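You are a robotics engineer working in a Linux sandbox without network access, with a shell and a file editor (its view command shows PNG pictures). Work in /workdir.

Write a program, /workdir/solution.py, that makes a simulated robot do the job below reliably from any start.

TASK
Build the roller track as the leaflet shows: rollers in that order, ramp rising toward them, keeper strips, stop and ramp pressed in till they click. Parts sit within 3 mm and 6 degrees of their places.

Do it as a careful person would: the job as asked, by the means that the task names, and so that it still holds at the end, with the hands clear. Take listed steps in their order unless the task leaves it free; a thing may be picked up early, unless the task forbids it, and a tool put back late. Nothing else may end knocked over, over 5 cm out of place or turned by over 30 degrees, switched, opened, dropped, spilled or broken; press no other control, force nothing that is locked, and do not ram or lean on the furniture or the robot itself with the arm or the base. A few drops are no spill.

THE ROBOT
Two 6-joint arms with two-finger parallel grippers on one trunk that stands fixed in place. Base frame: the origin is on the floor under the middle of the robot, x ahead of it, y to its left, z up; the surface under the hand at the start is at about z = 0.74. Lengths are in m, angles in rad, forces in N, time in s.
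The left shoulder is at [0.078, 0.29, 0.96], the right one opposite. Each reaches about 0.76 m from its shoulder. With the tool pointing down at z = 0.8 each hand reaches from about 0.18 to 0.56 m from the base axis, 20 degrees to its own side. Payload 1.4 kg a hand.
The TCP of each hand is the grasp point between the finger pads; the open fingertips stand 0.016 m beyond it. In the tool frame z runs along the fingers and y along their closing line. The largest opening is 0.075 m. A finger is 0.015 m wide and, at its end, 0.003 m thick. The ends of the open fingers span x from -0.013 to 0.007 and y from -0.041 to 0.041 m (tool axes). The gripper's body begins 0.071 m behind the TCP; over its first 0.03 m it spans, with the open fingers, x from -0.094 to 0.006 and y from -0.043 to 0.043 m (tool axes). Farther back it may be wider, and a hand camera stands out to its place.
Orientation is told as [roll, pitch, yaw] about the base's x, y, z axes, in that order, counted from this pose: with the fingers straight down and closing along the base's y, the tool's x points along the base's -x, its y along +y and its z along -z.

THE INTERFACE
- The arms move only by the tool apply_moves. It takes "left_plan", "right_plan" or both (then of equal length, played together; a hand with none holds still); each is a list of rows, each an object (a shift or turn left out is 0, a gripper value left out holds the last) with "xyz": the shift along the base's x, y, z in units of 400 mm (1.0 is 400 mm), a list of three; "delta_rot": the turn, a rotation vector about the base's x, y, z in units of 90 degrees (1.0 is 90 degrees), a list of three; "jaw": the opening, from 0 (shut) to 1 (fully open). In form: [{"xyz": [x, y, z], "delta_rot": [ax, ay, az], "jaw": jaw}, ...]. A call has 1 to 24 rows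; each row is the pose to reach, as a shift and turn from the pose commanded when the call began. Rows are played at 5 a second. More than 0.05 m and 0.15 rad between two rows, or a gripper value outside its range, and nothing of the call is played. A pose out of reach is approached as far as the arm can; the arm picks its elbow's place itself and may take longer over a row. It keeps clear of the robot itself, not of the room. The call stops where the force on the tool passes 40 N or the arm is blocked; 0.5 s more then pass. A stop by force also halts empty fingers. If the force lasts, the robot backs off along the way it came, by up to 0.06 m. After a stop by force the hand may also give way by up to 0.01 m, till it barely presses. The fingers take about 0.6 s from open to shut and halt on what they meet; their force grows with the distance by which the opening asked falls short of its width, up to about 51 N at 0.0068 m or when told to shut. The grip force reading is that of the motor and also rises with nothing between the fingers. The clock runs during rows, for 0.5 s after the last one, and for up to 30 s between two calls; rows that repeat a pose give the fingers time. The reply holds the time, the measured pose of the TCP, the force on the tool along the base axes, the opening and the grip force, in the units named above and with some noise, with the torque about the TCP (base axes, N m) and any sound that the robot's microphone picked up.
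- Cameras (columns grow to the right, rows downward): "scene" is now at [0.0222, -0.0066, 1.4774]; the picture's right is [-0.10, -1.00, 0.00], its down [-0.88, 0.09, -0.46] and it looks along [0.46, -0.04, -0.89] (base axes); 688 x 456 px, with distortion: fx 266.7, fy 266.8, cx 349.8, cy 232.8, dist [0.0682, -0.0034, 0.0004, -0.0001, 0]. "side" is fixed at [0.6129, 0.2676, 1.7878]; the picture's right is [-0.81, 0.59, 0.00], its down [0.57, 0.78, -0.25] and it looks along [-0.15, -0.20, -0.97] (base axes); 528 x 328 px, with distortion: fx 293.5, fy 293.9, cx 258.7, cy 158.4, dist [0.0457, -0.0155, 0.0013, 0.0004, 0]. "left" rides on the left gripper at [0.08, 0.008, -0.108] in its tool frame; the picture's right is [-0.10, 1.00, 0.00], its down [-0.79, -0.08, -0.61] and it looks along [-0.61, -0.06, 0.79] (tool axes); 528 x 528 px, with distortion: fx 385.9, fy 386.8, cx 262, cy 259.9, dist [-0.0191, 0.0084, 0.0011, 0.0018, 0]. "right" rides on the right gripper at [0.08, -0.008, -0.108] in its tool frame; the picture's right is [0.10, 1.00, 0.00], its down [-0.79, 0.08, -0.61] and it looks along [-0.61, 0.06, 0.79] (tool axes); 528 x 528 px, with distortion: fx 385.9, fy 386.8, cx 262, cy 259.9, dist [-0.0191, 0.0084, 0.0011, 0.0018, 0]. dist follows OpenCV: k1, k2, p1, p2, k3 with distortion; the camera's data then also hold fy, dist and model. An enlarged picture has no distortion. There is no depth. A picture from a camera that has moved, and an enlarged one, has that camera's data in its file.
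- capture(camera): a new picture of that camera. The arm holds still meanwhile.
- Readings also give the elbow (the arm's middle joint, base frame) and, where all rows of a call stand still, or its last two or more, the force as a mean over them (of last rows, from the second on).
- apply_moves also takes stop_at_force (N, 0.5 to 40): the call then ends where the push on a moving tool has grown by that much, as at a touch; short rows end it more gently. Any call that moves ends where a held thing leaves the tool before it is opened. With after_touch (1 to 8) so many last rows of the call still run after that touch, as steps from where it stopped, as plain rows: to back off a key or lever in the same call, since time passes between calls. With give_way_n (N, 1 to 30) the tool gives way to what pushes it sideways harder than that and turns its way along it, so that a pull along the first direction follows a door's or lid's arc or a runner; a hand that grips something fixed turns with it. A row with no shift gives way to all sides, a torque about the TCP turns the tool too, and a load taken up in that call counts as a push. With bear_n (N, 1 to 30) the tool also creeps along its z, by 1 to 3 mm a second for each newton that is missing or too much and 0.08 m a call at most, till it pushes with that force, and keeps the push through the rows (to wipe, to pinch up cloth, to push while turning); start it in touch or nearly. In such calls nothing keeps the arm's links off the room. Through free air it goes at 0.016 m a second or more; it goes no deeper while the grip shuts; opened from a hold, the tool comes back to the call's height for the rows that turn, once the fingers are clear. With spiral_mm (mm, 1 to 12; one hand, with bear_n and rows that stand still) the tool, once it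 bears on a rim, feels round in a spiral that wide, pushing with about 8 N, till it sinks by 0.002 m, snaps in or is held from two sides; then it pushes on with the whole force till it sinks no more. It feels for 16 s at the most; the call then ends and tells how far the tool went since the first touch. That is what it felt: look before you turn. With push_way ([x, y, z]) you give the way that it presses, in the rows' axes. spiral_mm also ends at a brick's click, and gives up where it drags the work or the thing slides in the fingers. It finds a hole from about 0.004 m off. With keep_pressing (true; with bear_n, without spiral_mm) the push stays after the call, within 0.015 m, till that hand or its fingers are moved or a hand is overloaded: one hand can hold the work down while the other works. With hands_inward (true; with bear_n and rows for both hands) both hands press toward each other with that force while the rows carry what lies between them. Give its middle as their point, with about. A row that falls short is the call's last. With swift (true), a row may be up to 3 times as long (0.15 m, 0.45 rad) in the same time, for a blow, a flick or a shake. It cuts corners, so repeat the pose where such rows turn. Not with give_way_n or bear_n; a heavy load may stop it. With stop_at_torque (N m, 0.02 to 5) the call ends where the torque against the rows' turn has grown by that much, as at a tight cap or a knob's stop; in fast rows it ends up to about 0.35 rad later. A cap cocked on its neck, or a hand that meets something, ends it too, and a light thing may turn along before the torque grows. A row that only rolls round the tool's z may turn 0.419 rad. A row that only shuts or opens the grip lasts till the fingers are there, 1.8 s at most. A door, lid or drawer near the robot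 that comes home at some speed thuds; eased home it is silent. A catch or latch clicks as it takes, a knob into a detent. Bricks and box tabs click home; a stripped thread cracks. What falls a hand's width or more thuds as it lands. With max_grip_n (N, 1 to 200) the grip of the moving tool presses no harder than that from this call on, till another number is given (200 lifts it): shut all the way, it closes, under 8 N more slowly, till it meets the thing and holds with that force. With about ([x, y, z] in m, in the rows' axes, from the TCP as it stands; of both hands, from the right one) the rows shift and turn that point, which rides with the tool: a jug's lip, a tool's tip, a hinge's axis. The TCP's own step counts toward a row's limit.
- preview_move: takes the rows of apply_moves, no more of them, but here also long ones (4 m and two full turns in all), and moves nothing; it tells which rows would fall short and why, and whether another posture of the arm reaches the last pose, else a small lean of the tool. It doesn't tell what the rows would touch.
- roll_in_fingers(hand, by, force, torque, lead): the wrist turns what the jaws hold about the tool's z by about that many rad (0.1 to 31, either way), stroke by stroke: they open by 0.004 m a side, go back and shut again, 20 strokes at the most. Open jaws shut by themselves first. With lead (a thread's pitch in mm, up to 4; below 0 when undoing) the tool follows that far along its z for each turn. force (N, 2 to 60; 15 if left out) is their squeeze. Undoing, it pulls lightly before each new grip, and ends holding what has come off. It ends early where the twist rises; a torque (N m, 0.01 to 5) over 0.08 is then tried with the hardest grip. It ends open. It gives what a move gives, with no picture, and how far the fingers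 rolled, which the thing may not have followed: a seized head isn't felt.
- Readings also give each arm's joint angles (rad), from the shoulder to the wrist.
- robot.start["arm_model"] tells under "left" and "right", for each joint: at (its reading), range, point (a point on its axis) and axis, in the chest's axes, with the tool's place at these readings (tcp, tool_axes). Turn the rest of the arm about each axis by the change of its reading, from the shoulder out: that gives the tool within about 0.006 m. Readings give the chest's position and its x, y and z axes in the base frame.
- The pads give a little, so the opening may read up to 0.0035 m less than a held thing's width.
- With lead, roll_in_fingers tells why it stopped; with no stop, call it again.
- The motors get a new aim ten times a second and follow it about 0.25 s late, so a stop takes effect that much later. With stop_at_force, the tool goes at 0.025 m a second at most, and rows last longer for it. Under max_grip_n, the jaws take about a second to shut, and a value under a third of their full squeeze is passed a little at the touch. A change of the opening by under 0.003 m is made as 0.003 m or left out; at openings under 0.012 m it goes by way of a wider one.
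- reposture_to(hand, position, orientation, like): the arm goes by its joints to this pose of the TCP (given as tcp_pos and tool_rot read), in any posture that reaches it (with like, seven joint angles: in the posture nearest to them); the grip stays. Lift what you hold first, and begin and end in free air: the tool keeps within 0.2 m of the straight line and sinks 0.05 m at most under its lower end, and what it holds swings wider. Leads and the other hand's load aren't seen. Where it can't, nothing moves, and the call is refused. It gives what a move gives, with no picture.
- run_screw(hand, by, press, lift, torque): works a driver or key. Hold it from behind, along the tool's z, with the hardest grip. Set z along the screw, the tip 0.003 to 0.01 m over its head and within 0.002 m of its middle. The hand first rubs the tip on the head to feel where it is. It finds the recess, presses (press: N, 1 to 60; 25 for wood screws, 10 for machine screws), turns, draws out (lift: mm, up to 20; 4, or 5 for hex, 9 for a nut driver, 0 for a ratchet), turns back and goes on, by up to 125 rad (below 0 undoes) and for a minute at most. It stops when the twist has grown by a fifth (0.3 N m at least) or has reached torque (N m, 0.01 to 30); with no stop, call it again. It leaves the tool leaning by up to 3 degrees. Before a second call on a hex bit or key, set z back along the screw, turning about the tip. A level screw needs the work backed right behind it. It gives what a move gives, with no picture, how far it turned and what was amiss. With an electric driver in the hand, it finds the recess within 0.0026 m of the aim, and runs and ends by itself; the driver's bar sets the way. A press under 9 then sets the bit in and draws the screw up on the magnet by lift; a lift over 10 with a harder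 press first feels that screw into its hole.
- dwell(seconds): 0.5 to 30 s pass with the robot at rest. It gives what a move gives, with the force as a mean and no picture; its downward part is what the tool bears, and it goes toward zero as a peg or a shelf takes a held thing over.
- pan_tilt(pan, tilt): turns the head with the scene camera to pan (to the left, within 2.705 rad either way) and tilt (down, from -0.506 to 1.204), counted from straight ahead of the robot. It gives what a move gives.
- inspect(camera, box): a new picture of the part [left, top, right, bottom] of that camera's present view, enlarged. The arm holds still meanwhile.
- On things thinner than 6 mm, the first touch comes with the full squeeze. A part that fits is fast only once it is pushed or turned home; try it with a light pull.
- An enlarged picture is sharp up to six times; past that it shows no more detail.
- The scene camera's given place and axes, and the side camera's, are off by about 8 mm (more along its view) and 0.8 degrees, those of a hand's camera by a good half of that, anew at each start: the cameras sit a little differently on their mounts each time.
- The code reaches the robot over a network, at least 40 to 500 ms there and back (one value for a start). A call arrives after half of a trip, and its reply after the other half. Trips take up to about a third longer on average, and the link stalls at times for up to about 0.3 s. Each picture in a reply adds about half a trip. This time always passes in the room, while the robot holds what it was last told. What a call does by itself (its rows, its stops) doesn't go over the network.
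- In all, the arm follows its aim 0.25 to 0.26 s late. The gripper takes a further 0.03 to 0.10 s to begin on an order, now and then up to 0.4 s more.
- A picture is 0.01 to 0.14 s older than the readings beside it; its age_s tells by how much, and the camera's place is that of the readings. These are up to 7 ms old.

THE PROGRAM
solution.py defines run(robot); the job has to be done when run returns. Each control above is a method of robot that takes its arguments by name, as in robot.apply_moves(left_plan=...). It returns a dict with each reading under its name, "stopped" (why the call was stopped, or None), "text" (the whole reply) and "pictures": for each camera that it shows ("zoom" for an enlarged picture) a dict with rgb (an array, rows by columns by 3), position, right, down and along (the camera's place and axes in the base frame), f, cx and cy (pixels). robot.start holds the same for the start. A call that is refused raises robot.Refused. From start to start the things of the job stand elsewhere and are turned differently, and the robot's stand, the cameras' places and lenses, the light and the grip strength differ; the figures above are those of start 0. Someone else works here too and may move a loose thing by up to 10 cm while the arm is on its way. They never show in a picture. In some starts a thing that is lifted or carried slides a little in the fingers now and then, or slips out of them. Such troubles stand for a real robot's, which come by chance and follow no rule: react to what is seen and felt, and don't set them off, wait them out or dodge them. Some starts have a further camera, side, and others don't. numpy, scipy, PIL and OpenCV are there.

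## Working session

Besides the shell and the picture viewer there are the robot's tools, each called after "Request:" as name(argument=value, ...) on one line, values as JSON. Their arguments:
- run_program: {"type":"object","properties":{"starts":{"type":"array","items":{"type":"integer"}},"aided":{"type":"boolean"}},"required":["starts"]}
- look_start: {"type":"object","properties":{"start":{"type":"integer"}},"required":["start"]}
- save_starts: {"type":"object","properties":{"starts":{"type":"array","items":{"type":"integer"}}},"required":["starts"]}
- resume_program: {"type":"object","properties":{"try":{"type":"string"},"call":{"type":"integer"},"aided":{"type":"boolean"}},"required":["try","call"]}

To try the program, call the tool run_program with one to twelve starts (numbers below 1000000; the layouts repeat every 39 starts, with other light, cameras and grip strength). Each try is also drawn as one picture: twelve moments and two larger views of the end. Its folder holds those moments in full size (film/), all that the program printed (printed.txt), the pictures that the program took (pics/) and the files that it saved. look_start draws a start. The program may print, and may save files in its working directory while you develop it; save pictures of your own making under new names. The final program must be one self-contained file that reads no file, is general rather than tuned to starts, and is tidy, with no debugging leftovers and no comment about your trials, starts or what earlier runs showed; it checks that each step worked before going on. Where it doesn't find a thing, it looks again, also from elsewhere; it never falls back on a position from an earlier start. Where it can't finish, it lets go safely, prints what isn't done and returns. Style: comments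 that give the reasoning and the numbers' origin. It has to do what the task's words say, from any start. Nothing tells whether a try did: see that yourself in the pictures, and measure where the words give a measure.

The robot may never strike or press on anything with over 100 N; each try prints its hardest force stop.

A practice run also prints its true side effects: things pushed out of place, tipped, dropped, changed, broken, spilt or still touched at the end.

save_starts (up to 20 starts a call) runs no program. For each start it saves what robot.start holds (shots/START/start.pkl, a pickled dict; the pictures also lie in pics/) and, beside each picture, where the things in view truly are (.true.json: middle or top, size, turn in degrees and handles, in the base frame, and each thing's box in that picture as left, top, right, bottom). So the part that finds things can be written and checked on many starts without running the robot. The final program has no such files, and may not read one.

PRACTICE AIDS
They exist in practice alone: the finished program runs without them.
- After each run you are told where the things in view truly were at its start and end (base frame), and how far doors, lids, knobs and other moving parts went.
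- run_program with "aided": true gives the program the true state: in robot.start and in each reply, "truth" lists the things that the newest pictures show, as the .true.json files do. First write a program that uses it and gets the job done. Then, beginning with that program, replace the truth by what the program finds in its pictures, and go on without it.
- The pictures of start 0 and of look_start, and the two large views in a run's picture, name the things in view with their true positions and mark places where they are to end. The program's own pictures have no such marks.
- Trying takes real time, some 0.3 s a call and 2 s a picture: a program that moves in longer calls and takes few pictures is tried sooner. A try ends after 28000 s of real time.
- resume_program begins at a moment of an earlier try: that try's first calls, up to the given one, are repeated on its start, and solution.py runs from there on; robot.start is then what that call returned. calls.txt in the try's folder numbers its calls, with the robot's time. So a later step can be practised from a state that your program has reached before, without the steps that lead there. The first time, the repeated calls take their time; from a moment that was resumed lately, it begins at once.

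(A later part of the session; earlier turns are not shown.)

```bash
cd /workdir; cat src/40* src/45* src/50*
```

```text
# ---------------------------------------------------------------- the things on the bench

def resting(shape, down):
    """Pose of a shape that lies on the plane z = 0 with its direction `down` downward, centred."""
    down = unit(down)
    axis = np.cross(down, -UP)
    R = rot(unit(axis) * np.arccos(-down[2])) if norm(axis) > 1e-6 else rot_x(np.pi * (down[2] > 0))
    P = shape.hull @ R.T
    return pose(R, -np.r_[(P.min(0) + P.max(0))[:2] / 2, P[:, 2].min()])


class Kind:
    """downs: the directions in the part's frame that can point down when it rests.
    twins: the turns that leave it looking the same."""

    def __init__(self, name, shape, paints, downs=((0, 0, -1),), twins=(np.eye(4),)):
        self.name, self.shape, self.paints, self.twins = name, shape, paints, twins
        self.rests = [resting(shape, d) for d in downs]
        self.middle = (shape.hull.min(0) + shape.hull.max(0)) / 2
        self.skin = shape.skin(0.003)
        self.round = shape is ROLLER


HALF_TURN = pose(rot_z(np.pi))
EITHER_WAY = (np.eye(4), HALF_TURN)
SPINS = [way @ pose(rot_y(a * DEG)) for way in EITHER_WAY for a in range(-40, 41, 10)]
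ROLLERS = {paints[0]: Kind(paints[0] + " roller", ROLLER, paints, twins=SPINS)
           for paints in (["blue"], ["red"], ["white", "shaded white"])}
# A lying strip rests on its head's side and its web's edge: 4 mm over 30 mm.
KEEPER = Kind("keeper strip", STRIP, ["orange"], [(0, 0, -1), (0, -30, -4), (0, 0, 1)], EITHER_WAY)
CARTON_STOP = Kind("stop", STOP, ["yellow", "black"], [(0, 0, -1), (1, 0, 0.03), (0, 1, -0.1), (0, 0, 1)], EITHER_WAY)
ENTRY_RAMP = Kind("ramp", RAMP, ["black"], [(0, 0, -1), (-1, 0, 0), (1, 0, 0), (0, 1, 0), (0, -1, 0), (11.3, 0, 29.2)])
TRACK = Kind("channel", CHANNEL, ["white"])
ROLLER_RACK = Kind("rack", RACK, ["black"])
STRIP_HOLDER = Kind("holder", HOLDER, ["black"])


class Thing:
    """A thing and its pose in the base frame. seat: its place in the channel's frame, once there."""

    def __init__(self, kind, T, score=0.0):
        self.kind, self.shape, self.T, self.score = kind, kind.shape, T, score
        self.seat = None

    @property
    def middle(self):
        return apply(self.T, self.kind.middle)


def hiders_in(pic, things, margin=0.5 * MM):
    back = inv(pic.at)
    return [(t.shape, back @ t.T, margin) for t in things]


def painted(pic, kind, T, hiders):
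    """The share of what shows of a part at T (camera's frame) that has its colour, and how much shows."""
    P = kind.skin[::3]
    eye = inv(T)[:3, 3]
    C = apply(T, P[~kind.shape.hides(P, eye, -0.3 * MM)])
    count = len(C)
    C = C[(C[:, 2] > 0.03) & pic.inside(pic.project(C), 1)]
    for other, at, margin in hiders:
        back = inv(at)
        C = C[~other.hides(apply(back, C), back[:3, 3], margin + 0.5 * MM)]
    if len(C) < 8:
        return 0.0, 0.0
    u = pic.project(C)
    u = np.round(u + unit(pic.project(apply(T, kind.middle)) - u) * 1.5).astype(int).clip(0, pic.size - 1)
    hit = np.any([pic.paint(p)[u[:, 1], u[:, 0]] for p in kind.paints], axis=0)
    return float(hit.mean()), len(C) / count


def play(kind, T, shift_sd, turn_sd, axes=np.eye(3), pivot=None):
    """Spread for a part at T that may be off along and about `axes`, turning about its middle or the pivot."""
    frame = pose(T[:3, :3].T @ axes, kind.middle if pivot is None else apply(inv(T), pivot))
    spread = adjoint(frame) * np.r_[np.broadcast_to(shift_sd, 3), np.broadcast_to(turn_sd, 3)]
    if kind.round:
        spread[4] = 0  # a roller's spin doesn't show
    return spread


def silhouette(pic, shape, T, canvas, value=1):
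    """Paint a shape at T (base frame) into a canvas of the picture's size."""
    for V in shape.corners:
        u = np.round(pic.pixels(apply(T, V)) * 8).astype(np.int32)
        cv2.fillConvexPoly(canvas, cv2.convexHull(u), value, shift=3)
    return canvas


def cradles(things):
    """The poses in which racks and channel can hold a roller."""
    seats = {ROLLER_RACK: RACK_SEATS, TRACK: [(x, 0, 25) for x in NOTCHES]}
    return [t.T @ shift(*np.multiply(p, MM)) for t in things for p in seats.get(t.kind, ())]


def grounded(kind, T, eye, others):
    """One picture tells little of distance: slide the part along the line of sight to the
    lowest place where it lies on the mat or on the other things."""
    middle = apply(T, kind.middle)
    ray = (eye - middle) / (eye - middle)[2]
    if kind.round:
        for seat in cradles(others):
            if norm(middle + ray * (seat[2, 3] - middle[2]) - seat[:3, 3]) < 0.006:
                return seat
    if kind is KEEPER and T[2, 2] > 0.97:
        for slot in [t.T @ pose(rot_z(np.pi / 2), (x * MM, 0, 4 * MM))
                     for t in others if t.kind is STRIP_HOLDER for x in HOLDER_SLOTS]:
            along, across, _ = apply(inv(slot), T[:3, 3] + ray * (slot[2, 3] - T[2, 3]))
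            if abs(across) < 0.004 and abs(along) < 0.035 and abs(T[:3, 0] @ slot[:3, 1]) < 0.05:
                return slot @ shift(along, 0, 0)
    P = apply(T, kind.skin)
    lifts = TABLE - P[:, 2].min() + np.arange(0, 0.045, 0.001)
    P = P[::2] + lifts[:, None, None] * ray
    depth = np.zeros(len(lifts))
    for t in others:
        Q = apply(inv(t.T), P)
        near = np.all((Q > t.shape.hull.min(0)) & (Q < t.shape.hull.max(0)), axis=2)
        gaps = np.zeros(near.shape)
        gaps[near] = t.shape.gap(Q[near])
        depth = np.maximum(depth, -gaps.min(1))
    # An overlap of 1 mm is within the error of the poses.
    return moved(T, ray * lifts[np.argmin(lifts + 15 * np.maximum(depth - MM, 0) + 2 * depth)])

# ---------------------------------------------------------------- the view from above

VIEW_X, VIEW_Y = (0.10, 0.92), (-0.78, 0.78)  # the bench, as far as it matters to the arms
COARSE = 4  # mm to a pixel in the first search for things


def top_view(pictures):
    """Joins pictures of the scene camera into one that looks straight down, 1 mm to a pixel."""
    eye = pictures[0].told[:3, 3]
    axes = np.array([[0.0, -1, 0], [-1, 0, 0], [0, 0, -1]])
    f, cx, cy = (eye[2] - TABLE) / MM, (VIEW_Y[1] - eye[1]) / MM, (VIEW_X[1] - eye[0]) / MM
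    size = (round(np.ptp(VIEW_Y) / MM), round(np.ptp(VIEW_X) / MM))
    total, weights = 0, 1e-9
    for pic in pictures:
        K = np.array([[pic.f[0], 0, pic.c[0]], [0, pic.f[1], pic.c[1]], [0, 0, 1]])
        H = K @ pic.told[:3, :3].T @ axes @ np.linalg.inv([[f, 0, cx], [0, f, cy], [0, 0, 1]])
        x, y = [np.minimum(np.arange(n), np.arange(n)[::-1]).clip(0, 25) / 25 for n in pic.size]
        rgb, weight = pic.rgb, np.outer(y, x).astype(np.float32)
        if pic.dist is not None:  # the whole view only fills in where no enlarged one lies
            rgb, weight = cv2.undistort(rgb, K, pic.dist), weight * 1e-3
        rgb, weight = [cv2.warpPerspective(a, H, size, flags=cv2.WARP_INVERSE_MAP | how)
                       for a, how in ((rgb, cv2.INTER_CUBIC), (weight, cv2.INTER_LINEAR))]
        total, weights = total + rgb * weight[..., None], weights + weight[..., None]
    return Picture({"rgb": (total / weights + 0.5).astype(np.uint8), "f": f, "cx": cx, "cy": cy, "position": eye,
                    "right": axes[0], "down": axes[1], "along": axes[2]}, "scene")


def disc(width):
    return cv2.getStructuringElement(cv2.MORPH_ELLIPSE, (width, width))


def bench_area(view):
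    """Mask of the open mat, and the outline of what stands at its far side (the two cards)."""
    mat = cv2.morphologyEx(view.paint("mat").astype(np.uint8), cv2.MORPH_OPEN, disc(9))
    outer = max(cv2.findContours(mat, cv2.RETR_EXTERNAL, cv2.CHAIN_APPROX_SIMPLE)[0], key=cv2.contourArea)
    area = cv2.fillConvexPoly(np.zeros_like(mat), cv2.convexHull(outer), 1)
    paper = cv2.morphologyEx(view.paint("white").astype(np.uint8), cv2.MORPH_OPEN, disc(7))
    cards = []
    for c in cv2.findContours(paper, cv2.RETR_EXTERNAL, cv2.CHAIN_APPROX_SIMPLE)[0]:
        x, y, w, h = cv2.boundingRect(c)
        if y < 10 and w > 100:  # they reach out of the view at the top
            cards.append(cv2.convexHull(c)[:, 0])
            cv2.fillConvexPoly(area, cards[-1], 0)
    return cv2.erode(area, disc(7)), cards


def best_boxes(weight, length, width, count, step):
    """Middles (pixels) and headings of the boxes of that size (mm) with the highest mean weight."""
    small = cv2.resize(weight.astype(np.float32), None, fx=1 / COARSE, fy=1 / COARSE, interpolation=cv2.INTER_AREA)
    r = int(np.hypot(length, width) / 2 / COARSE) + 1
    down, right = np.mgrid[-r:r + 1, -r:r + 1] * COARSE
    yaws = np.arange(0, np.pi, step)
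    scores = []
    for a in yaws:
        along, across = down * np.cos(a) + right * np.sin(a), right * np.cos(a) - down * np.sin(a)
        kernel = np.prod([np.clip((n / 2 - np.abs(d)) / COARSE + 0.5, 0, 1)
                          for n, d in ((length, along), (width, across))], axis=0)
        scores.append(cv2.filter2D(small, -1, (kernel / kernel.sum()).astype(np.float32), borderType=cv2.BORDER_CONSTANT))
    best, which = np.max(scores, axis=0), np.argmax(scores, axis=0)
    found = []
    for _ in range(count):
        row, col = np.unravel_index(best.argmax(), best.shape)
        if best[row, col] > 0.15:
            found.append(((np.array([col, row]) + 0.5) * COARSE - 0.5, yaws[which[row, col]], best[row, col]))
        cv2.circle(best, (int(col), int(row)), int(0.8 * min(length, 60) / COARSE), 0, -1)
    return found


def cover(view, things, grow):
    mask = np.zeros(view.rgb.shape[:2], np.uint8)
    for t in things:
        silhouette(view, t.shape, t.T, mask)
    return cv2.dilate(mask, disc(2 * grow + 1)) > 0


def at_first(kind):
    """A fixture's shape before the work begins."""
    return FULL_RACK if kind is ROLLER_RACK else kind.shape


def find_fixture(view, kind, weight, depth_known):
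    """A big flat thing (channel, rack or holder) where the weight is highest, with its fit."""
    length, width, height = np.ptp(kind.shape.hull, axis=0)
    fits = []
    for u, yaw, _ in best_boxes(weight, length / MM, width / MM, 2, 2.5 * DEG if kind is TRACK else 5 * DEG):
        p = view.ground(u, TABLE + height / 3)[0]
        for a in (yaw, yaw + np.pi)[:2 if kind is TRACK else 1]:
            T = pose(rot_z(a), [p[0], p[1], TABLE])
            spread = np.diag([0.008, 0.006, 0, 0, 0, 0.03])
            if not depth_known:  # the camera's place is off by some 10 mm along its view, and by 0.8 degrees
                spread[:3, 2] = T[:3, :3].T @ unit(p - view.at[:3, 3]) * 0.012
                spread[3, 3] = spread[4, 4] = 0.8 * DEG
            fit = fit_shape(view, at_first(kind), inv(view.at) @ T, spread)
            merit = fit.share
            if kind is TRACK:  # the yellow label lies at the stop's end
                label = np.round(view.project(apply(fit.T, box(-195, -85, 2, 13, 3, 3) * MM))).astype(np.int32)
                patch = cv2.fillConvexPoly(np.zeros(weight.shape, np.uint8), cv2.convexHull(label), 1) > 0
                merit += 0.3 * view.paint("yellow")[patch].sum() / max(patch.sum(), 1)
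            fits.append((merit, fit))
    fit = max(fits, key=lambda f: f[0], default=(0, None))[1]
    return fit if fit and fit.share > 0.3 else None


def level_camera(view, fits):
    """The camera's height and lean that put all these fitted things flat on the mat."""
    at = view.at
    for _ in range(2):
        H, g = np.diag(np.array([0.012, 0.8 * DEG, 0.8 * DEG]) ** -2), np.zeros(3)
        about = shift(*at[:3, 3])
        for fit in fits:
            T = at @ fit.T
            flat = pose(rot_z(heading(T[:3, 0])), [T[0, 3], T[1, 3], TABLE])
            # Floor of the error: a model that is 0.3 % too big looks 2 mm too near.
            doubt = np.linalg.inv(fit.info + np.eye(6))[2:5, 2:5] + np.diag([0.001, 0.1 * DEG, 0.1 * DEG]) ** 2
            J = adjoint(inv(flat) @ about)[2:5, 2:5]
            H += J.T @ np.linalg.solve(doubt, J)
            g -= J.T @ np.linalg.solve(doubt, log_pose(inv(flat) @ T)[2:5])
        at = about @ motion(np.r_[0, 0, np.linalg.solve(H, g), 0]) @ inv(about) @ at
    return at


def find_fixtures(view, area):
    """Channel, racks and holders; sets the view's camera right on the way."""
    def share(*names):
        return np.any([view.paint(n) for n in names], axis=0) & (area > 0)

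    mat, orange = view.paint("mat"), share("orange")
    weights = {TRACK: share("white") + 0.6 * share("yellow") + 0.3 * share("black") - 0.5 * mat,
               ROLLER_RACK: share("black", "red", "blue") + 0.8 * share("white") + 0.3 * orange - 1.0 * mat,
               STRIP_HOLDER: share("black") + 0.5 * orange - 1.0 * mat}
    found = []
    for kind in (TRACK, ROLLER_RACK, ROLLER_RACK, STRIP_HOLDER, STRIP_HOLDER):
        taken = cover(view, [Thing(k, view.at @ f.T) for k, f in found], 5)
        fit = find_fixture(view, kind, np.where(taken, -1, weights[kind]), False)
        if fit:
            found.append((kind, fit))
    view.at = level_camera(view, [fit for _, fit in found])
    things = []
    for kind, fit in found:
        T = view.at @ fit.T
        p = view.ground(view.project(fit.T[:3, 3]), TABLE)[0]
        T = inv(view.at) @ pose(rot_z(heading(T[:3, 0])), p)
        fit = fit_shape(view, at_first(kind), T, np.diag([0.0015, 0.0015, 0, 0, 0, 0.005]))
        things.append(Thing(kind, view.at @ fit.T, fit.share))
    return things


def judge(pic, kind, fit, hiders, mask=None):
    """How well a fit explains the picture, from 0 to 1: by its edges, by its colour, and by
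    how little of the mask (the colour that is still unexplained) lies right round it."""
    score = fit.share * painted(pic, kind, fit.T, hiders)[0] ** 2 - 0.002 * fit.strain
    if mask is not None:
        u = pic.project(apply(fit.T, kind.shape.hull))
        ring = np.zeros(mask.shape, np.uint8)
        for width, value in ((9, 1), (4, 0)):
            cv2.polylines(ring, [cv2.convexHull(np.round(u).astype(np.int32))], True, value, width)
        inside = silhouette(pic, kind.shape, pic.at @ fit.T, np.zeros_like(ring))
        score *= 1 - mask[ring > inside].mean() if (ring > inside).any() else 0
    return score


def stances(view, kind, u, yaw, mask, keep):
    """The ways to lie, round the pixel u, whose silhouettes best match the mask."""
    r = int(np.ptp(kind.shape.hull, axis=0).max() / MM * 0.75) + 12
    origin = np.round(u).astype(int) - r
    patch = cv2.getRectSubPix(mask.astype(np.float32), (2 * r + 1, 2 * r + 1), tuple((origin + r).astype(float)))
    patch = cv2.resize(patch, None, fx=0.5, fy=0.5, interpolation=cv2.INTER_AREA)
    yaws = yaw + np.array([0, np.pi]) if kind is KEEPER else np.arange(0, np.pi * (1 if kind.round else 2), 10 * DEG)
    ranked = []
    for rest in kind.rests:
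        high = apply(rest, kind.middle)[2]
        for a in yaws:
            T = pose(rot_z(a), view.ground(u, TABLE + high)[0] - high * UP) @ rest
            outline_px = (view.pixels(apply(T, kind.shape.hull)) - origin) / 2 - 5
            shape = np.zeros(np.array(patch.shape) - 10, np.uint8)
            cv2.fillConvexPoly(shape, cv2.convexHull(np.round(outline_px * 8).astype(np.int32)), 1, shift=3)
            rim = cv2.dilate(shape, disc(5)) - shape
            match = cv2.matchTemplate(patch, (shape - 0.5 * rim).astype(np.float32), cv2.TM_CCORR)
            _, top, _, (col, row) = cv2.minMaxLoc(match)
            # Pixels of the colour that are explained count for, those claimed without it against.
            ranked.append((2 * top - shape.sum(), moved(T, np.array([5 - row, 5 - col, 0]) * 2 * MM)))
    ranked.sort(key=lambda s: -s[0])
    best = []
    for _, T in ranked:
        if len(best) < keep and all(apart(T, other)[1] > 25 * DEG for other in best):
            best.append(T)
    return best


def find_cradled(view, kind, known):
    """The best match for a roller in the free seats of racks and channel, or None."""
    found = []
    hiders = hiders_in(view, known, -1 * MM)
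    for t in known:
        for seat in cradles([t]):
            T = inv(view.at) @ seat
            free = all(norm(u.middle - seat[:3, 3]) > 0.02 for u in known if u.kind.round)
            if free and painted(view, kind, T, hiders)[0] > 0.6:
                fit = fit_shape(view, kind.shape, T, play(kind, seat, [0.0015, 0.0015, 0], 0.01), hiders)
                # The empty channel is white and full of edges, too.
                found.append(Thing(kind, seat, fit.share - 0.3 * (t.kind is TRACK and "white" in kind.paints)))
    return max((t for t in found if t.score > 0.3), key=lambda t: t.score, default=None)


def find_part(view, kind, mask, known):
    """The best match for a part among the pixels of the mask, or None."""
    length, width = {KEEPER: (200, 30), CARTON_STOP: (55, 45)}.get(kind, (38, 38))
    eye, best = view.at[:3, 3], None
    for u, yaw, weight in best_boxes(mask, length, width, 3, 3 * DEG if kind is KEEPER else 30 * DEG):
        if best and (best.score > 0.5 or weight < 0.4):
            break
        near = [t for t in known if t.shape.gap(apply(inv(t.T), view.ground(u, TABLE + 0.02)))[0] < length * MM]
        hiders = hiders_in(view, near, -1 * MM)
        for T in stances(view, kind, u, yaw, mask, 2 if kind.round else 8):
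            for loose in (0.1, 1.0)[:1 + bool(near)]:  # next to other things it may lie on them, tipped
                turns = np.array([6, 1.5, 0] if kind is KEEPER else [7, 7, 0]) * loose + [0, 0, 3]
                spread = play(kind, T, [0.004, 0.004, 0], turns * DEG, rot_z(heading(T[:3, 0])))
                fit = fit_shape(view, kind.shape, inv(view.at) @ T, spread, hiders, keep=2)
                lain = grounded(kind, view.at @ fit.T, eye, near)
                fit = fit_shape(view, kind.shape, inv(view.at) @ lain, spread * [0.4, 0.4, 0, 0.2, 0.2, 0.2], hiders, 2)
                # In doubt, the plain way to lie is the likelier one.
                score = judge(view, kind, fit, hiders, mask) - 0.03 * loose - 0.1 * (lain[2, 2] < -0.5)
                if best is None or score > best.score:
                    best = Thing(kind, lain if kind.round else view.at @ fit.T, score)
    return best if best and best.score > 0.2 else None


def find_parts(view, area, kinds, known):
    """Looks for one part of each of the kinds listed, outside of the known things."""
    found = []
    for kind in kinds:
        things = known + found
        alike = [t for t in things if kind.paints[0] in t.kind.paints or t.kind is TRACK and kind is CARTON_STOP]
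        if kind is ENTRY_RAMP:  # shadows and the channel's grooves are dark too
            alike = things
        mask = view.paint(kind.paints[0]) & ~cover(view, alike, 1)
        mask &= (area if kind is not KEEPER else cv2.dilate(area, np.ones((21, 1)), iterations=3)) > 0
        if kind is CARTON_STOP:  # its pad belongs to it
            mask = cv2.morphologyEx(mask.astype(np.uint8), cv2.MORPH_CLOSE, disc(23)) > 0
        part = kind.round and find_cradled(view, kind, things) or find_part(view, kind, mask, things)
        if part:
            found.append(part)
    return found


# ---------------------------------------------------------------- room to move

GRID = (round(np.ptp(VIEW_X) / MM), round(np.ptp(VIEW_Y) / MM))  # rows and columns, 1 mm each
MARGINS = np.array([0, 1, 2, 3, 5, 8]) * MM
TALL = 0.3  # the cards' and the folding rule's height


def cell(P):
    """Row and column of the height maps for points of the base frame."""
    return tuple(np.clip(((limits[1] - P[..., k]) / MM + 0.5).astype(np.int32), 0, GRID[k] - 1)
                 for k, limits in enumerate((VIEW_X, VIEW_Y)))


def raise_to(heights, shape, T):
    """Raises a height map to the top of a shape."""
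    for V, E in zip(shape.corners, shape.planes):
        V, N = apply(T, V), E[:, :3] @ T[:3, :3].T
        d = E[:, 3] - N @ T[:3, 3]
        rows, cols = cell(V)
        r0, c0 = rows.min(), cols.min()
        patch = heights[r0:rows.max() + 1, c0:cols.max() + 1]
        corners = np.c_[cols - c0, rows - r0].astype(np.int32)
        r, c = np.nonzero(cv2.fillConvexPoly(np.zeros(patch.shape, np.uint8), cv2.convexHull(corners), 1))
        xy = np.c_[VIEW_X[1] - (r + r0) * MM, VIEW_Y[1] - (c + c0) * MM]
        roof = N[:, 2] > 0.2
        top = np.min(-(xy @ N[roof, :2].T + d[roof]) / N[roof, 2], axis=1, initial=V[:, 2].max())
        patch[r, c] = np.maximum(patch[r, c], top)
    return heights


def on_grid(view, image):
    """An image that goes with a view from above, laid on the grid of the height maps."""
    u = np.array([[0, 0], [800, 0], [0, 800], [800, 800]], np.float32)
    cells = (np.array([VIEW_Y[1], VIEW_X[1]]) - view.ground(u, TABLE)[:, 1::-1]) / MM
    warp = cv2.getPerspectiveTransform(u, cells.astype(np.float32))
    return cv2.warpPerspective(image.astype(np.float32), warp, GRID[::-1], flags=cv2.INTER_NEAREST)


def tall_things(view, area, cards, things):
    """Height map of the cards, which lean back, and of whatever else stands on the far half of the mat."""
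    paper = np.zeros_like(area)
    for card in cards:
        cv2.fillConvexPoly(paper, card, 1)
    other = cv2.morphologyEx((area & ~view.paint("mat") & ~cover(view, things, 8)).astype(np.uint8),
                             cv2.MORPH_OPEN, disc(7))
    other[round((VIEW_X[1] - 0.45) / MM):] = 0
    heights = np.maximum(other * TALL, np.minimum(4 * MM * cv2.distanceTransform(paper, cv2.DIST_L2, 3), TALL))
    heights = on_grid(view, heights)
    return np.where(heights > 0, heights + TABLE, 0).astype(np.float32)


class Terrain:
    """Heights of what is on the mat, grown by each of the MARGINS. A hand that is clear of a
    height map is clear of it on the whole way straight down, too."""

    def __init__(self, tall, things):
        heights = tall.copy()
        for t in things:
            raise_to(heights, t.shape, t.T)
        self.maps = np.stack([cv2.dilate(heights, disc(2 * round(m / MM) + 1)) + 0.6 * m for m in MARGINS], -1)

    def room(self, P):
        """How many of the MARGINS each point keeps."""
        return (P[..., 2:] > self.maps[cell(P)]).sum(-1)

    def shortfall(self, P):
        """How far points must rise to be clear of the mat and of things, by the widest margin."""
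        return float(np.max(np.maximum(self.maps[cell(P) + (-1,)], TABLE) - P[..., 2]))


def split_gripper():
    """The +y finger, from its pad's plane, and the hand without its fingers."""
    shut = make_gripper(0.0)
    rest, finger = Shape(), Shape()
    for V in shut.corners:
        (finger if V[:, 1].min() >= 0 else rest if V[:, 1].max() > 0 else Shape()).solid(V / MM)
    return finger.done(), rest.done()


ONE_FINGER, PALM = split_gripper()
FINE, ROUGH, BODY_POINTS = ONE_FINGER.skin(0.002), ONE_FINGER.skin(0.006), PALM.skin(0.012)
FINGER_POINTS = np.vstack([FINE[FINE[:, 2] > 0.004], ROUGH[ROUGH[:, 2] <= 0.004]])  # dense near the tip


def finger_points(gap):
    one = FINGER_POINTS + np.multiply.outer(np.asarray(gap) / 2, [0, 1, 0])[..., None, :]
    return np.concatenate([one, one * [1, -1, 1]], -2)


def hand_points(gap):
    return np.vstack([finger_points(gap), BODY_POINTS])
```

```bash
cd /workdir; cat src/55* src/60* src/62*
```

```text
# ---------------------------------------------------------------- an arm

# The hand cameras as the pictures' data place them on the tool.
MOUNTS = {"left": pose(rot([-0.4963, -0.5476, 1.6021]), [0.08, 0.0077, -0.107]),
          "right": pose(rot([-0.5335, -0.4839, 1.4159]), [0.08, -0.0079, -0.1075])}
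# What may be off between readings and truth, as standard deviations: the shoulder's place and
# turn, the joints' zeros, their give under load (rad per N m, about GIVE), the camera's mount.
GIVE = np.array([0, 0.001, 0.002, 0.01, 0.015, 0.005])
ARM_DOUBT = np.r_[np.array([12, 8, 6]) * MM, np.array([0.8, 1.2, 0.8]) * DEG, np.array([0.7, 1.3, 1.3, 3.5, 2, 2.5]) * DEG,
                  0.5 * GIVE + 0.0007, np.array([2.3, 2.3, 5.4]) * MM, [0.45 * DEG] * 3]
LAG = np.array([0.005, 0.012, 0.010, 0.007, 0.007, 0.007])  # rad by which friction holds each joint back
RUN_UP = 0.025  # a fine move ends by sinking this far
ROUND_TIP = np.array([[0.02, 0, TIP], [-0.02, 0, TIP], [0, 0.02, TIP], [0, -0.02, TIP]])


class Trouble(Exception):
    """A step didn't go as planned."""


class Link:
    """The robot, and its newest readings."""

    def __init__(self, robot):
        self.robot, self.last = robot, robot.start
        self.snaps = 0

    def call(self, control, **arguments):
        self.last = getattr(self.robot, control)(**arguments)
        self.snaps += any("heard" in line and ("snap" in line or "click" in line) for line in self.last["text"].splitlines())
        return self.last

    def picture(self, camera, part=None):
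        if part is None:
            return Picture(self.robot.capture(camera=camera)["pictures"][camera], camera)
        return Picture(self.robot.inspect(camera=camera, box=[int(b) for b in part])["pictures"]["zoom"], camera)


class Arm:
    """Poses named T are true ones, in the frame of the survey; q and aim are as the robot counts them."""

    def __init__(self, link, hand):
        self.link, self.hand = link, hand
        self.aim = self.reading
        self.fault = np.zeros(len(ARM_DOUBT))
        self.doubt = np.diag(ARM_DOUBT ** 2)
        self.lag, self.side, self.runs = LAG.copy(), np.ones(6), 0  # of the approaches at the present place
        self.retreat = None  # the way out, while the hand is at the other one
        self.adrift = False  # a stop has reset the aim, to a pose that is only roughly known
        self.shoulder = shift(0.06, 0.3 * SIDE[hand], 0.96)
        self.held = self.width = None  # the part in the fingers, and its width there
        self.grip = self.meant = None  # its pose in the tool's frame: as last seen, and as it was meant

    def read(self, name):
        return np.array(self.link.last[f"{self.hand}_{name}"], float)

    @property
    def reading(self):
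        roll, pitch, yaw = self.read("tool_rot")
        return pose(rot_z(yaw) @ rot_y(pitch) @ rot_x(roll) @ DOWN, self.read("tcp_pos"))

    @property
    def q(self):
        return joint_angles(self.hand, self.reading)[0]

    @property
    def gap(self):
        return float(self.read("finger_gap"))

    @property
    def base(self):
        return self.shoulder @ motion(self.fault[:6]) @ inv(self.shoulder)

    @property
    def mount(self):
        return MOUNTS[self.hand] @ motion(self.fault[18:])

    @property
    def T(self):
        return self.tool_at(self.q)

    def bend(self, q):
        """By how much the links' angles differ from the motors'."""
        return self.fault[6:12] + (GIVE + self.fault[12:18]) * gravity_torques(self.hand, q)

    def tool_at(self, q):
        return self.base @ chain(self.hand, q + self.bend(q))[0]

    def angles_for(self, T):
        links = joint_angles(self.hand, inv(self.base) @ T)[0]
        return links - self.bend(links - self.bend(links))

    def leeway(self, T):
        """How far (rad) the poses T (..., 4, 4) keep the arm from its joints' ends and from full stretch."""
        links, slack = joint_angles(self.hand, inv(self.base) @ T)
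        q = links - self.bend(np.array([0, 1.0, 1.0, 0.9, 1.57, 0]))
        straight = np.minimum(q[..., 2], links[..., 2]) - np.arctan2(0.06, 0.245) - WORKING_BEND
        return np.minimum(np.minimum(q - Q_LOW, Q_HIGH - q).min(-1), np.where(straight > 0, straight, 4 * (slack - 0.008)))

    def camera_slopes(self, q):
        """The camera's pose, and its small motions (own frame) by each fault and by each joint."""
        T, P, A = chain(self.hand, q + self.bend(q))
        camera = T @ self.mount
        joints = adjoint(inv(camera)) @ np.vstack([np.cross(P, A).T, A.T])
        camera = self.base @ camera
        base = adjoint(inv(camera) @ self.base @ self.shoulder)
        return camera, np.hstack([base, joints, joints * gravity_torques(self.hand, q), np.eye(6)]), joints

    def look(self, part=None):
        """A picture of the hand's camera, placed by the arm's model."""
        pic = self.link.picture(self.hand, part)
        pic.q = self.q
        pic.at = self.tool_at(pic.q) @ self.mount
        return pic

    def play(self, aims, jaw=None, may_stop=False, **options):
        """Goes through the aims, with rows put in where two lie too far apart for one step."""
        rows = []
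        for a, b in zip([self.aim] + aims, aims):
            far, turn = apart(a, b)
            n = int(max(far / 0.04, turn / 0.13)) + 1
            rows += [blend(a, b, (i + 1) / n) for i in range(n)]
        while rows:
            now, rows = rows[:20], rows[20:]
            plan = [{"xyz": list((T - self.aim)[:3, 3] / 0.4),
                     "delta_rot": list(log_rot(T[:3, :3] @ self.aim[:3, :3].T) / (np.pi / 2))} for T in now]
            if jaw is not None:
                for row in plan:
                    row["jaw"] = float(np.clip(jaw / FULL_GAP, 0, 1))
            reply = self.link.call("apply_moves", **{self.hand + "_plan": plan}, **options)
            self.aim = now[-1]
            if reply["stopped"]:
                self.aim, self.adrift = self.reading, True
                if not may_stop:
                    raise Trouble(reply["stopped"])
                break
        return self.link.last

    def aim_for(self, T, lead=0.0):
        return chain(self.hand, self.angles_for(T) + lead)[0]

    def fingers(self, gap, **options):
        self.play([self.aim] * 2, gap, **options)

    def nudge(self, d, steps=1, **options):
        """A straight move from the present aim."""
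        return self.play([moved(self.aim, np.multiply(d, (i + 1) / steps)) for i in range(steps)], **options)

    def way_to(self, goal):
        """Poses from here to the goal: the wrist goes straight, its joints turn evenly."""
        ends = [self.T, goal]
        wrists = [apply(T, -WRIST_TO_TCP) for T in ends]
        qa, qb = [joint_angles(self.hand, inv(self.base) @ T)[0] for T in ends]
        n = int(max(apart(*ends)[0] / 0.025, np.abs(qb - qa).max() / 0.08)) + 1
        way = []
        for t in np.linspace(0, 1, n + 1):
            R = (self.base @ chain(self.hand, qa + (qb - qa) * t)[0])[:3, :3]
            way.append(pose(R, wrists[0] + (wrists[1] - wrists[0]) * t + R @ WRIST_TO_TCP))
        return way

    def travel(self, goal, terrain, clear=0.015, jaw=None):
        """Goes to the goal, no higher than keeps the hand and its load clear of everything."""
        points = hand_points(max(self.gap, jaw or 0))[::2]
        if self.held:
            points = np.vstack([points, apply(self.grip, self.held.kind.skin[::3])])
        way = self.way_to(goal)
        heights = np.array([T[2, 3] + max(0.0, terrain.shortfall(apply(T, points)) + clear) for T in way])
        heights = np.max([np.pad(heights, 2, "edge")[k:k + len(way)] for k in range(5)], axis=0)
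        heights = np.minimum(np.maximum.accumulate(heights), np.maximum.accumulate(heights[::-1])[::-1])
        way = [moved(T, (z - T[2, 3]) * UP) for T, z in zip(way, heights)]
        if self.leeway(np.array(way[1:])).min() < -0.1:
            raise Trouble("no way within reach")
        # The arm cuts corners, so it rests a row at the top of the lift and before sinking.
        aims = [self.aim_for(T) for T in way[:1] + way + way[-1:] + [goal]]
        self.lag, self.runs = np.clip(0.5 * (self.lag + LAG), 0, 2 * LAG), 0
        self.play(aims[:2])
        self.play(aims[2:], jaw)

    def miss(self, T, points, back=UP):
        """How far the worst of these points of the tool is off; along `back` it matters less."""
        miss = apply(T, points) - apply(self.T, points)
        return float(np.linalg.norm(miss - 0.6 * np.outer(miss @ back, back), axis=1).max())

    def approach(self, T, back=UP, run=RUN_UP):
        """Friction and play leave each joint on the side it came from. So every joint comes from
        a set side, and the last stretch is straight, against `back`."""
        q, before = self.angles_for(T), self.angles_for(moved(T, run * back))
        self.side = np.where(q - before < -0.002, -1, 1)
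        swing = before - self.side * np.maximum(4 * LAG - np.abs(q - before), 0)
        way = [before, swing, swing, (swing + before) / 2, before]
        way += [self.angles_for(moved(T, d * back)) for d in np.linspace(run, 0, int(run / 0.006) + 1)[1:]] + [q]
        self.play([chain(self.hand, a + self.side * self.lag)[0] for a in way])

    def learn(self, T):
        """Takes in what the last approach missed. The arm lands 0.4 mm off by chance, so the misses are averaged."""
        if self.adrift:
            self.aim, self.adrift = chain(self.hand, self.q + self.side * self.lag)[0], False
        else:
            self.runs += 1
            self.lag = self.lag + self.side * (self.angles_for(T) - self.q) / min(self.runs + 0.4, 4)

    def settle(self, T, within=0.001, points=ROUND_TIP, back=UP, tries=5):
        """Brings these points of the tool to where they lie with the tool at T."""
        for attempt in range(tries):
            self.approach(T, back)
            done = self.miss(T, points, back) < within * (1 + 0.15 * attempt) and not self.adrift
            self.learn(T)
            if done:
                break
        note("  settle", self.hand, attempt, np.round((T - self.T)[:3, 3] * 1e3, 1), "%.2f" % (apart(T, self.T)[1] / DEG))

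    def glide(self, start, end, step=0.006, **options):
        """Goes on in a straight line from the pose that the arm has approached."""
        n = int(apart(start, end)[0] / step) + 1
        way = [blend(start, end, min(i / n, 1)) for i in range(1, n + 2)]
        return self.play([self.aim_for(T, self.side * self.lag) for T in way], **options)


# ---------------------------------------------------------------- where the hands truly are

def compound(things):
    """Several things as one shape, in the base frame."""
    s = Shape()
    for t in things:
        E, R = t.shape.edges, t.T[:3, :3]
        s.edges += list(np.c_[apply(t.T, E[:, :3]), apply(t.T, E[:, 3:6]), E[:, 6:9] @ R.T, E[:, 9:12] @ R.T, E[:, 12:]])
        for V in t.shape.corners:
            s.solid(apply(t.T, V) / MM)
    return s.done()


def root(covariance):
    """A spread (standard motions as columns) with this covariance."""
    return np.linalg.cholesky(covariance + 1e-12 * np.eye(len(covariance)))


def own_hand(arm):
    """The gripper as a hider in its own camera's pictures."""
    fingers = make_gripper(arm.gap)
    del fingers.planes[-1]  # the camera itself
    return fingers, inv(arm.mount), 1.5 * MM


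def view_pose(arm, R, point, distance, pixel=(262, 170)):
    """The tool pose of orientation R whose camera has the point at that pixel (above the fingers)."""
    ray = unit([(pixel[0] - 262) / 386, (pixel[1] - 260) / 386, 1])
    return pose(R, point - R @ apply(arm.mount, ray * distance))


class Calibration:
    """The readings are off by up to 25 mm and 7 degrees. This fits each arm's faults, and small
    corrections to the fixtures' places, to what the hand cameras see of the fixtures."""

    def __init__(self, arms, fixtures):
        self.arms, self.fixtures = arms, fixtures
        self.first = [t.T for t in fixtures]
        self.sights = []  # arm, joint angles, fixture's index (None: the fingers), fit
        self.prior = np.r_[ARM_DOUBT, ARM_DOUBT, [0.001, 0.001, 0.2 * DEG] * len(fixtures)]
        self.x = np.zeros(len(self.prior))

    def solve(self):
        n = len(ARM_DOUBT)
        for _ in range(4):
            H, g = np.diag(self.prior ** -2), -self.x / self.prior ** 2
            for arm, q, k, fit in self.sights:
                J, own = np.zeros((6, len(self.x))), slice(n * self.arms.index(arm), n * (self.arms.index(arm) + 1))
                back = adjoint(inv(fit.T))
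                noise = np.linalg.inv(fit.info + np.eye(6) / 0.05 ** 2)
                if k is None:
                    expected = inv(arm.mount)
                    J[:, own][:, 18:] = -back
                else:
                    camera, faults, joints = arm.camera_slopes(q)
                    expected = inv(camera) @ self.fixtures[k].T
                    J[:, own] = -back @ faults
                    J[[0, 1, 5], 2 * n + 3 * k + np.arange(3)] = 1
                    joints = back @ joints * 0.001  # each joint's play
                    noise += joints @ joints.T + np.diag([0.2 * MM] * 3 + [0.001] * 3) ** 2
                miss, W = log_pose(inv(expected) @ fit.T), np.linalg.inv(noise)
                W /= 1 + miss @ W @ miss / 40 * (len(self.sights) > 12)  # a wrong fit counts for little
                H, g = H + J.T @ W @ J, g + J.T @ W @ miss
            self.x += np.linalg.solve(H, g)
            for i, arm in enumerate(self.arms):
                arm.fault = self.x[n * i:n * i + n].copy()
                arm.doubt = np.linalg.inv(H)[n * i:n * i + n, n * i:n * i + n]
            for t, T, (x, y, yaw) in zip(self.fixtures, self.first, self.x[2 * n:].reshape(-1, 3)):
                t.T = T @ pose(rot_z(yaw), (x, y, 0))

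    def see_fingers(self, arm):
        pic = arm.look()
        spread = adjoint(arm.mount) @ root(arm.doubt[18:, 18:] + np.diag([0.0005] * 3 + [0.002] * 3) ** 2)
        fingers = own_hand(arm)[0]
        fit = fit_shape(pic, fingers, inv(arm.mount), spread)
        if fit.share > 0.5:
            self.sights.append((arm, None, None, fit))
            self.solve()
        return fit.share

    def see_fixtures(self, arm, pic, parts):
        """Finds the whole bench in the picture, then each fixture on its own."""
        camera, faults, joints = arm.camera_slopes(pic.q)
        hand = pic.hand
        rollers = [t for t in parts if t.kind.round]
        pic.at = camera
        doubt = faults @ arm.doubt @ faults.T + joints @ joints.T * 0.002 ** 2
        bench = fit_shape(pic, compound(self.fixtures + rollers), inv(camera), adjoint(camera) @ root(doubt), [hand], 6)
        if bench.share < 0.42:
            return bench.share, []
        pic.at = inv(bench.T)
        shares = []
        for k, t in enumerate(self.fixtures):
            hiders = [hand] + hiders_in(pic, [u for u in self.fixtures + parts if u is not t], 1.5 * MM)
            spread = np.diag([0.0015] * 3 + [0.5 * DEG] * 3)
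            fit = fit_shape(pic, t.shape, bench.T @ t.T, spread, hiders)
            shares.append((round(float(fit.share), 2), int(fit.seen)))
            if fit.share > 0.55 and fit.seen > 500:
                self.sights.append((arm, pic.q, k, fit))
        self.solve()
        return bench.share, shares


# ---------------------------------------------------------------- ways to hold a part

X, Y = np.eye(3)[:2]


def tool_on(point, closing, approach, tilt=0, depth=0):
    """A tool pose whose fingers lie over a point and end `depth` beyond it (mm), tilted about the closing line."""
    approach = rot(closing * tilt * DEG) @ approach
    return pose(np.c_[np.cross(closing, approach), closing, approach], (point + depth * approach) * MM - TIP * approach)


def grasp(held, width, cost, at=None, span=None):
    """held: the tool's pose in the part's frame, with the part flat to the pads and `width` mm wide.
    A grasp from askew begins `at` another pose, where the part spans more. cost: how poor a hold it is."""
    return held, width * MM, cost, held if at is None else at, (span or width) * MM


class Grasps:
    """A table of grasps, each also with the hand turned half round, and on each of the part's twins."""

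    def __init__(self, kind, rows):
        table = [(twin @ held @ flip, width, cost, twin @ at @ flip, span)
                 for held, width, cost, at, span in rows for flip in EITHER_WAY
                 if PALM.gap(apply(inv(held @ flip), kind.skin[::8])).min() > 0.006 for twin in kind.twins]
        keys = np.round([np.r_[row[3][:3].ravel(), row[1]] for row in table], 5) + 0.0
        table = [table[i] for i in np.unique(keys, axis=0, return_index=True)[1]]
        self.held, self.width, self.cost, self.at, self.span = [np.array(column) for column in zip(*table)]
        self.square = np.abs(self.at - self.held).max((1, 2)) < 0.03


def roller_grasps():
    """By its end faces, above the hubs. That centres it in the one direction in which it fits tightly."""
    for above, cost in ((9.5, 0), (11.5, 0.6)):
        yield grasp(tool_on(above * UP, Y, -UP), 40, cost)


def standing_strip_grasps():
    """Across the head, at the places that come to lie between two rollers."""
    for x in (0, 52, -52):
        for tilt in range(-30, 31, 10):
            for depth, lean in ((8.5, 0), (6, 0), (6, 10), (6, 20)):
                point, R = np.array([x, 0, 38 - depth]), rot_x(lean * DEG)
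                cost = (tilt / 30) ** 2 + abs(x) / 100 + (8.5 - depth) / 3 + lean / 5
                yield grasp(tool_on(point, Y, -UP, tilt), 13.2, cost, tool_on(point, R @ Y, R @ -UP, tilt), 13.2 + lean / 8)


def lying_strip_grasps():
    """From the head's top to the web's edge, or to the step under the head.

    Many strips lie beyond the reach of an upright hand. Fingertips that end at different heights
    lean the hand; and a tilted hand that comes from askew turns the strip toward the robot.
    """
    ways = [(0, web, head, (web + 2) / 2 * (web > -2) + (head + 1) / 4 * (head > -1))
            for web, head in ((-3, -3), (-1.5, -1.5), (-1.2, -5), (0.3, -5), (-1.2, 1.5), (-1, 4), (0.3, 0.3))]
    ways += [(30, 3, 3 - 8 * np.tan(lean * DEG), 4 + lean / 10) for lean in (15, 25, 33, 40)]
    for x in range(-80, 81, 20):
        for tilt in (0, -15, 15, -30, 30, 45, -45):
            for z, low, top, cost in ways:
                # A tilted fingertip ends in a corner, 6 mm from its middle.
                tip = np.array([x, (low + top) / 2 + 6 * np.sin(abs(tilt) * DEG), (38 + z) / 2])
                closing = unit([0, top - low, 38 - z])
                axes = np.array([closing, np.cross(closing, -X)])
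                for askew in (0, 15, 28)[:3 if abs(tilt) >= 30 and top > 0 and z == 0 else 1]:
                    R = rot_y(-askew * np.sign(tilt) * DEG)
                    yield grasp(tool_on(tip, *axes, tilt), 38 - z, cost + (tilt / 30) ** 2 + (x / 70) ** 2 + askew / 3,
                                tool_on(tip, *axes @ R.T, tilt),
                                (38 - z) / np.cos(askew * DEG) + 24 * np.tan(askew * DEG))


def stop_grasps():
    for tilt in range(0, 181, 15):
        for z in (50, 60):
            yield grasp(tool_on(z * UP, Y, -UP, tilt, 7), 50, 0.3 + (z - 50) / 30)
        if tilt >= 90:
            yield grasp(tool_on(12 * UP, Y, -UP, tilt, 7), 43.2, 0.8)
    for tilt in range(0, 91, 15):
        yield grasp(tool_on(56 * UP, X, -UP, tilt, 7), 20.8, 0)


def ramp_grasps():
    for tilt in range(-180, 180, 15):
        for point, cost in (((0, 0, 18), 0), ((-3, 0, 29), 0.4), ((0, 0, 10), 0.4)):
            yield grasp(tool_on(np.array(point), Y, -UP, tilt, 6), 43.2, cost)
        for z, cost in ((18, 0), (26, 0.4)):
            yield grasp(tool_on(z * UP, X, -UP, tilt, 5), 29.2, cost)


GRASPS = {kind.shape: Grasps(kind, rows) for kind, rows in (
    (ROLLERS["white"], roller_grasps()), (KEEPER, [*standing_strip_grasps(), *lying_strip_grasps()]),
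    (CARTON_STOP, stop_grasps()), (ENTRY_RAMP, ramp_grasps()))}
```

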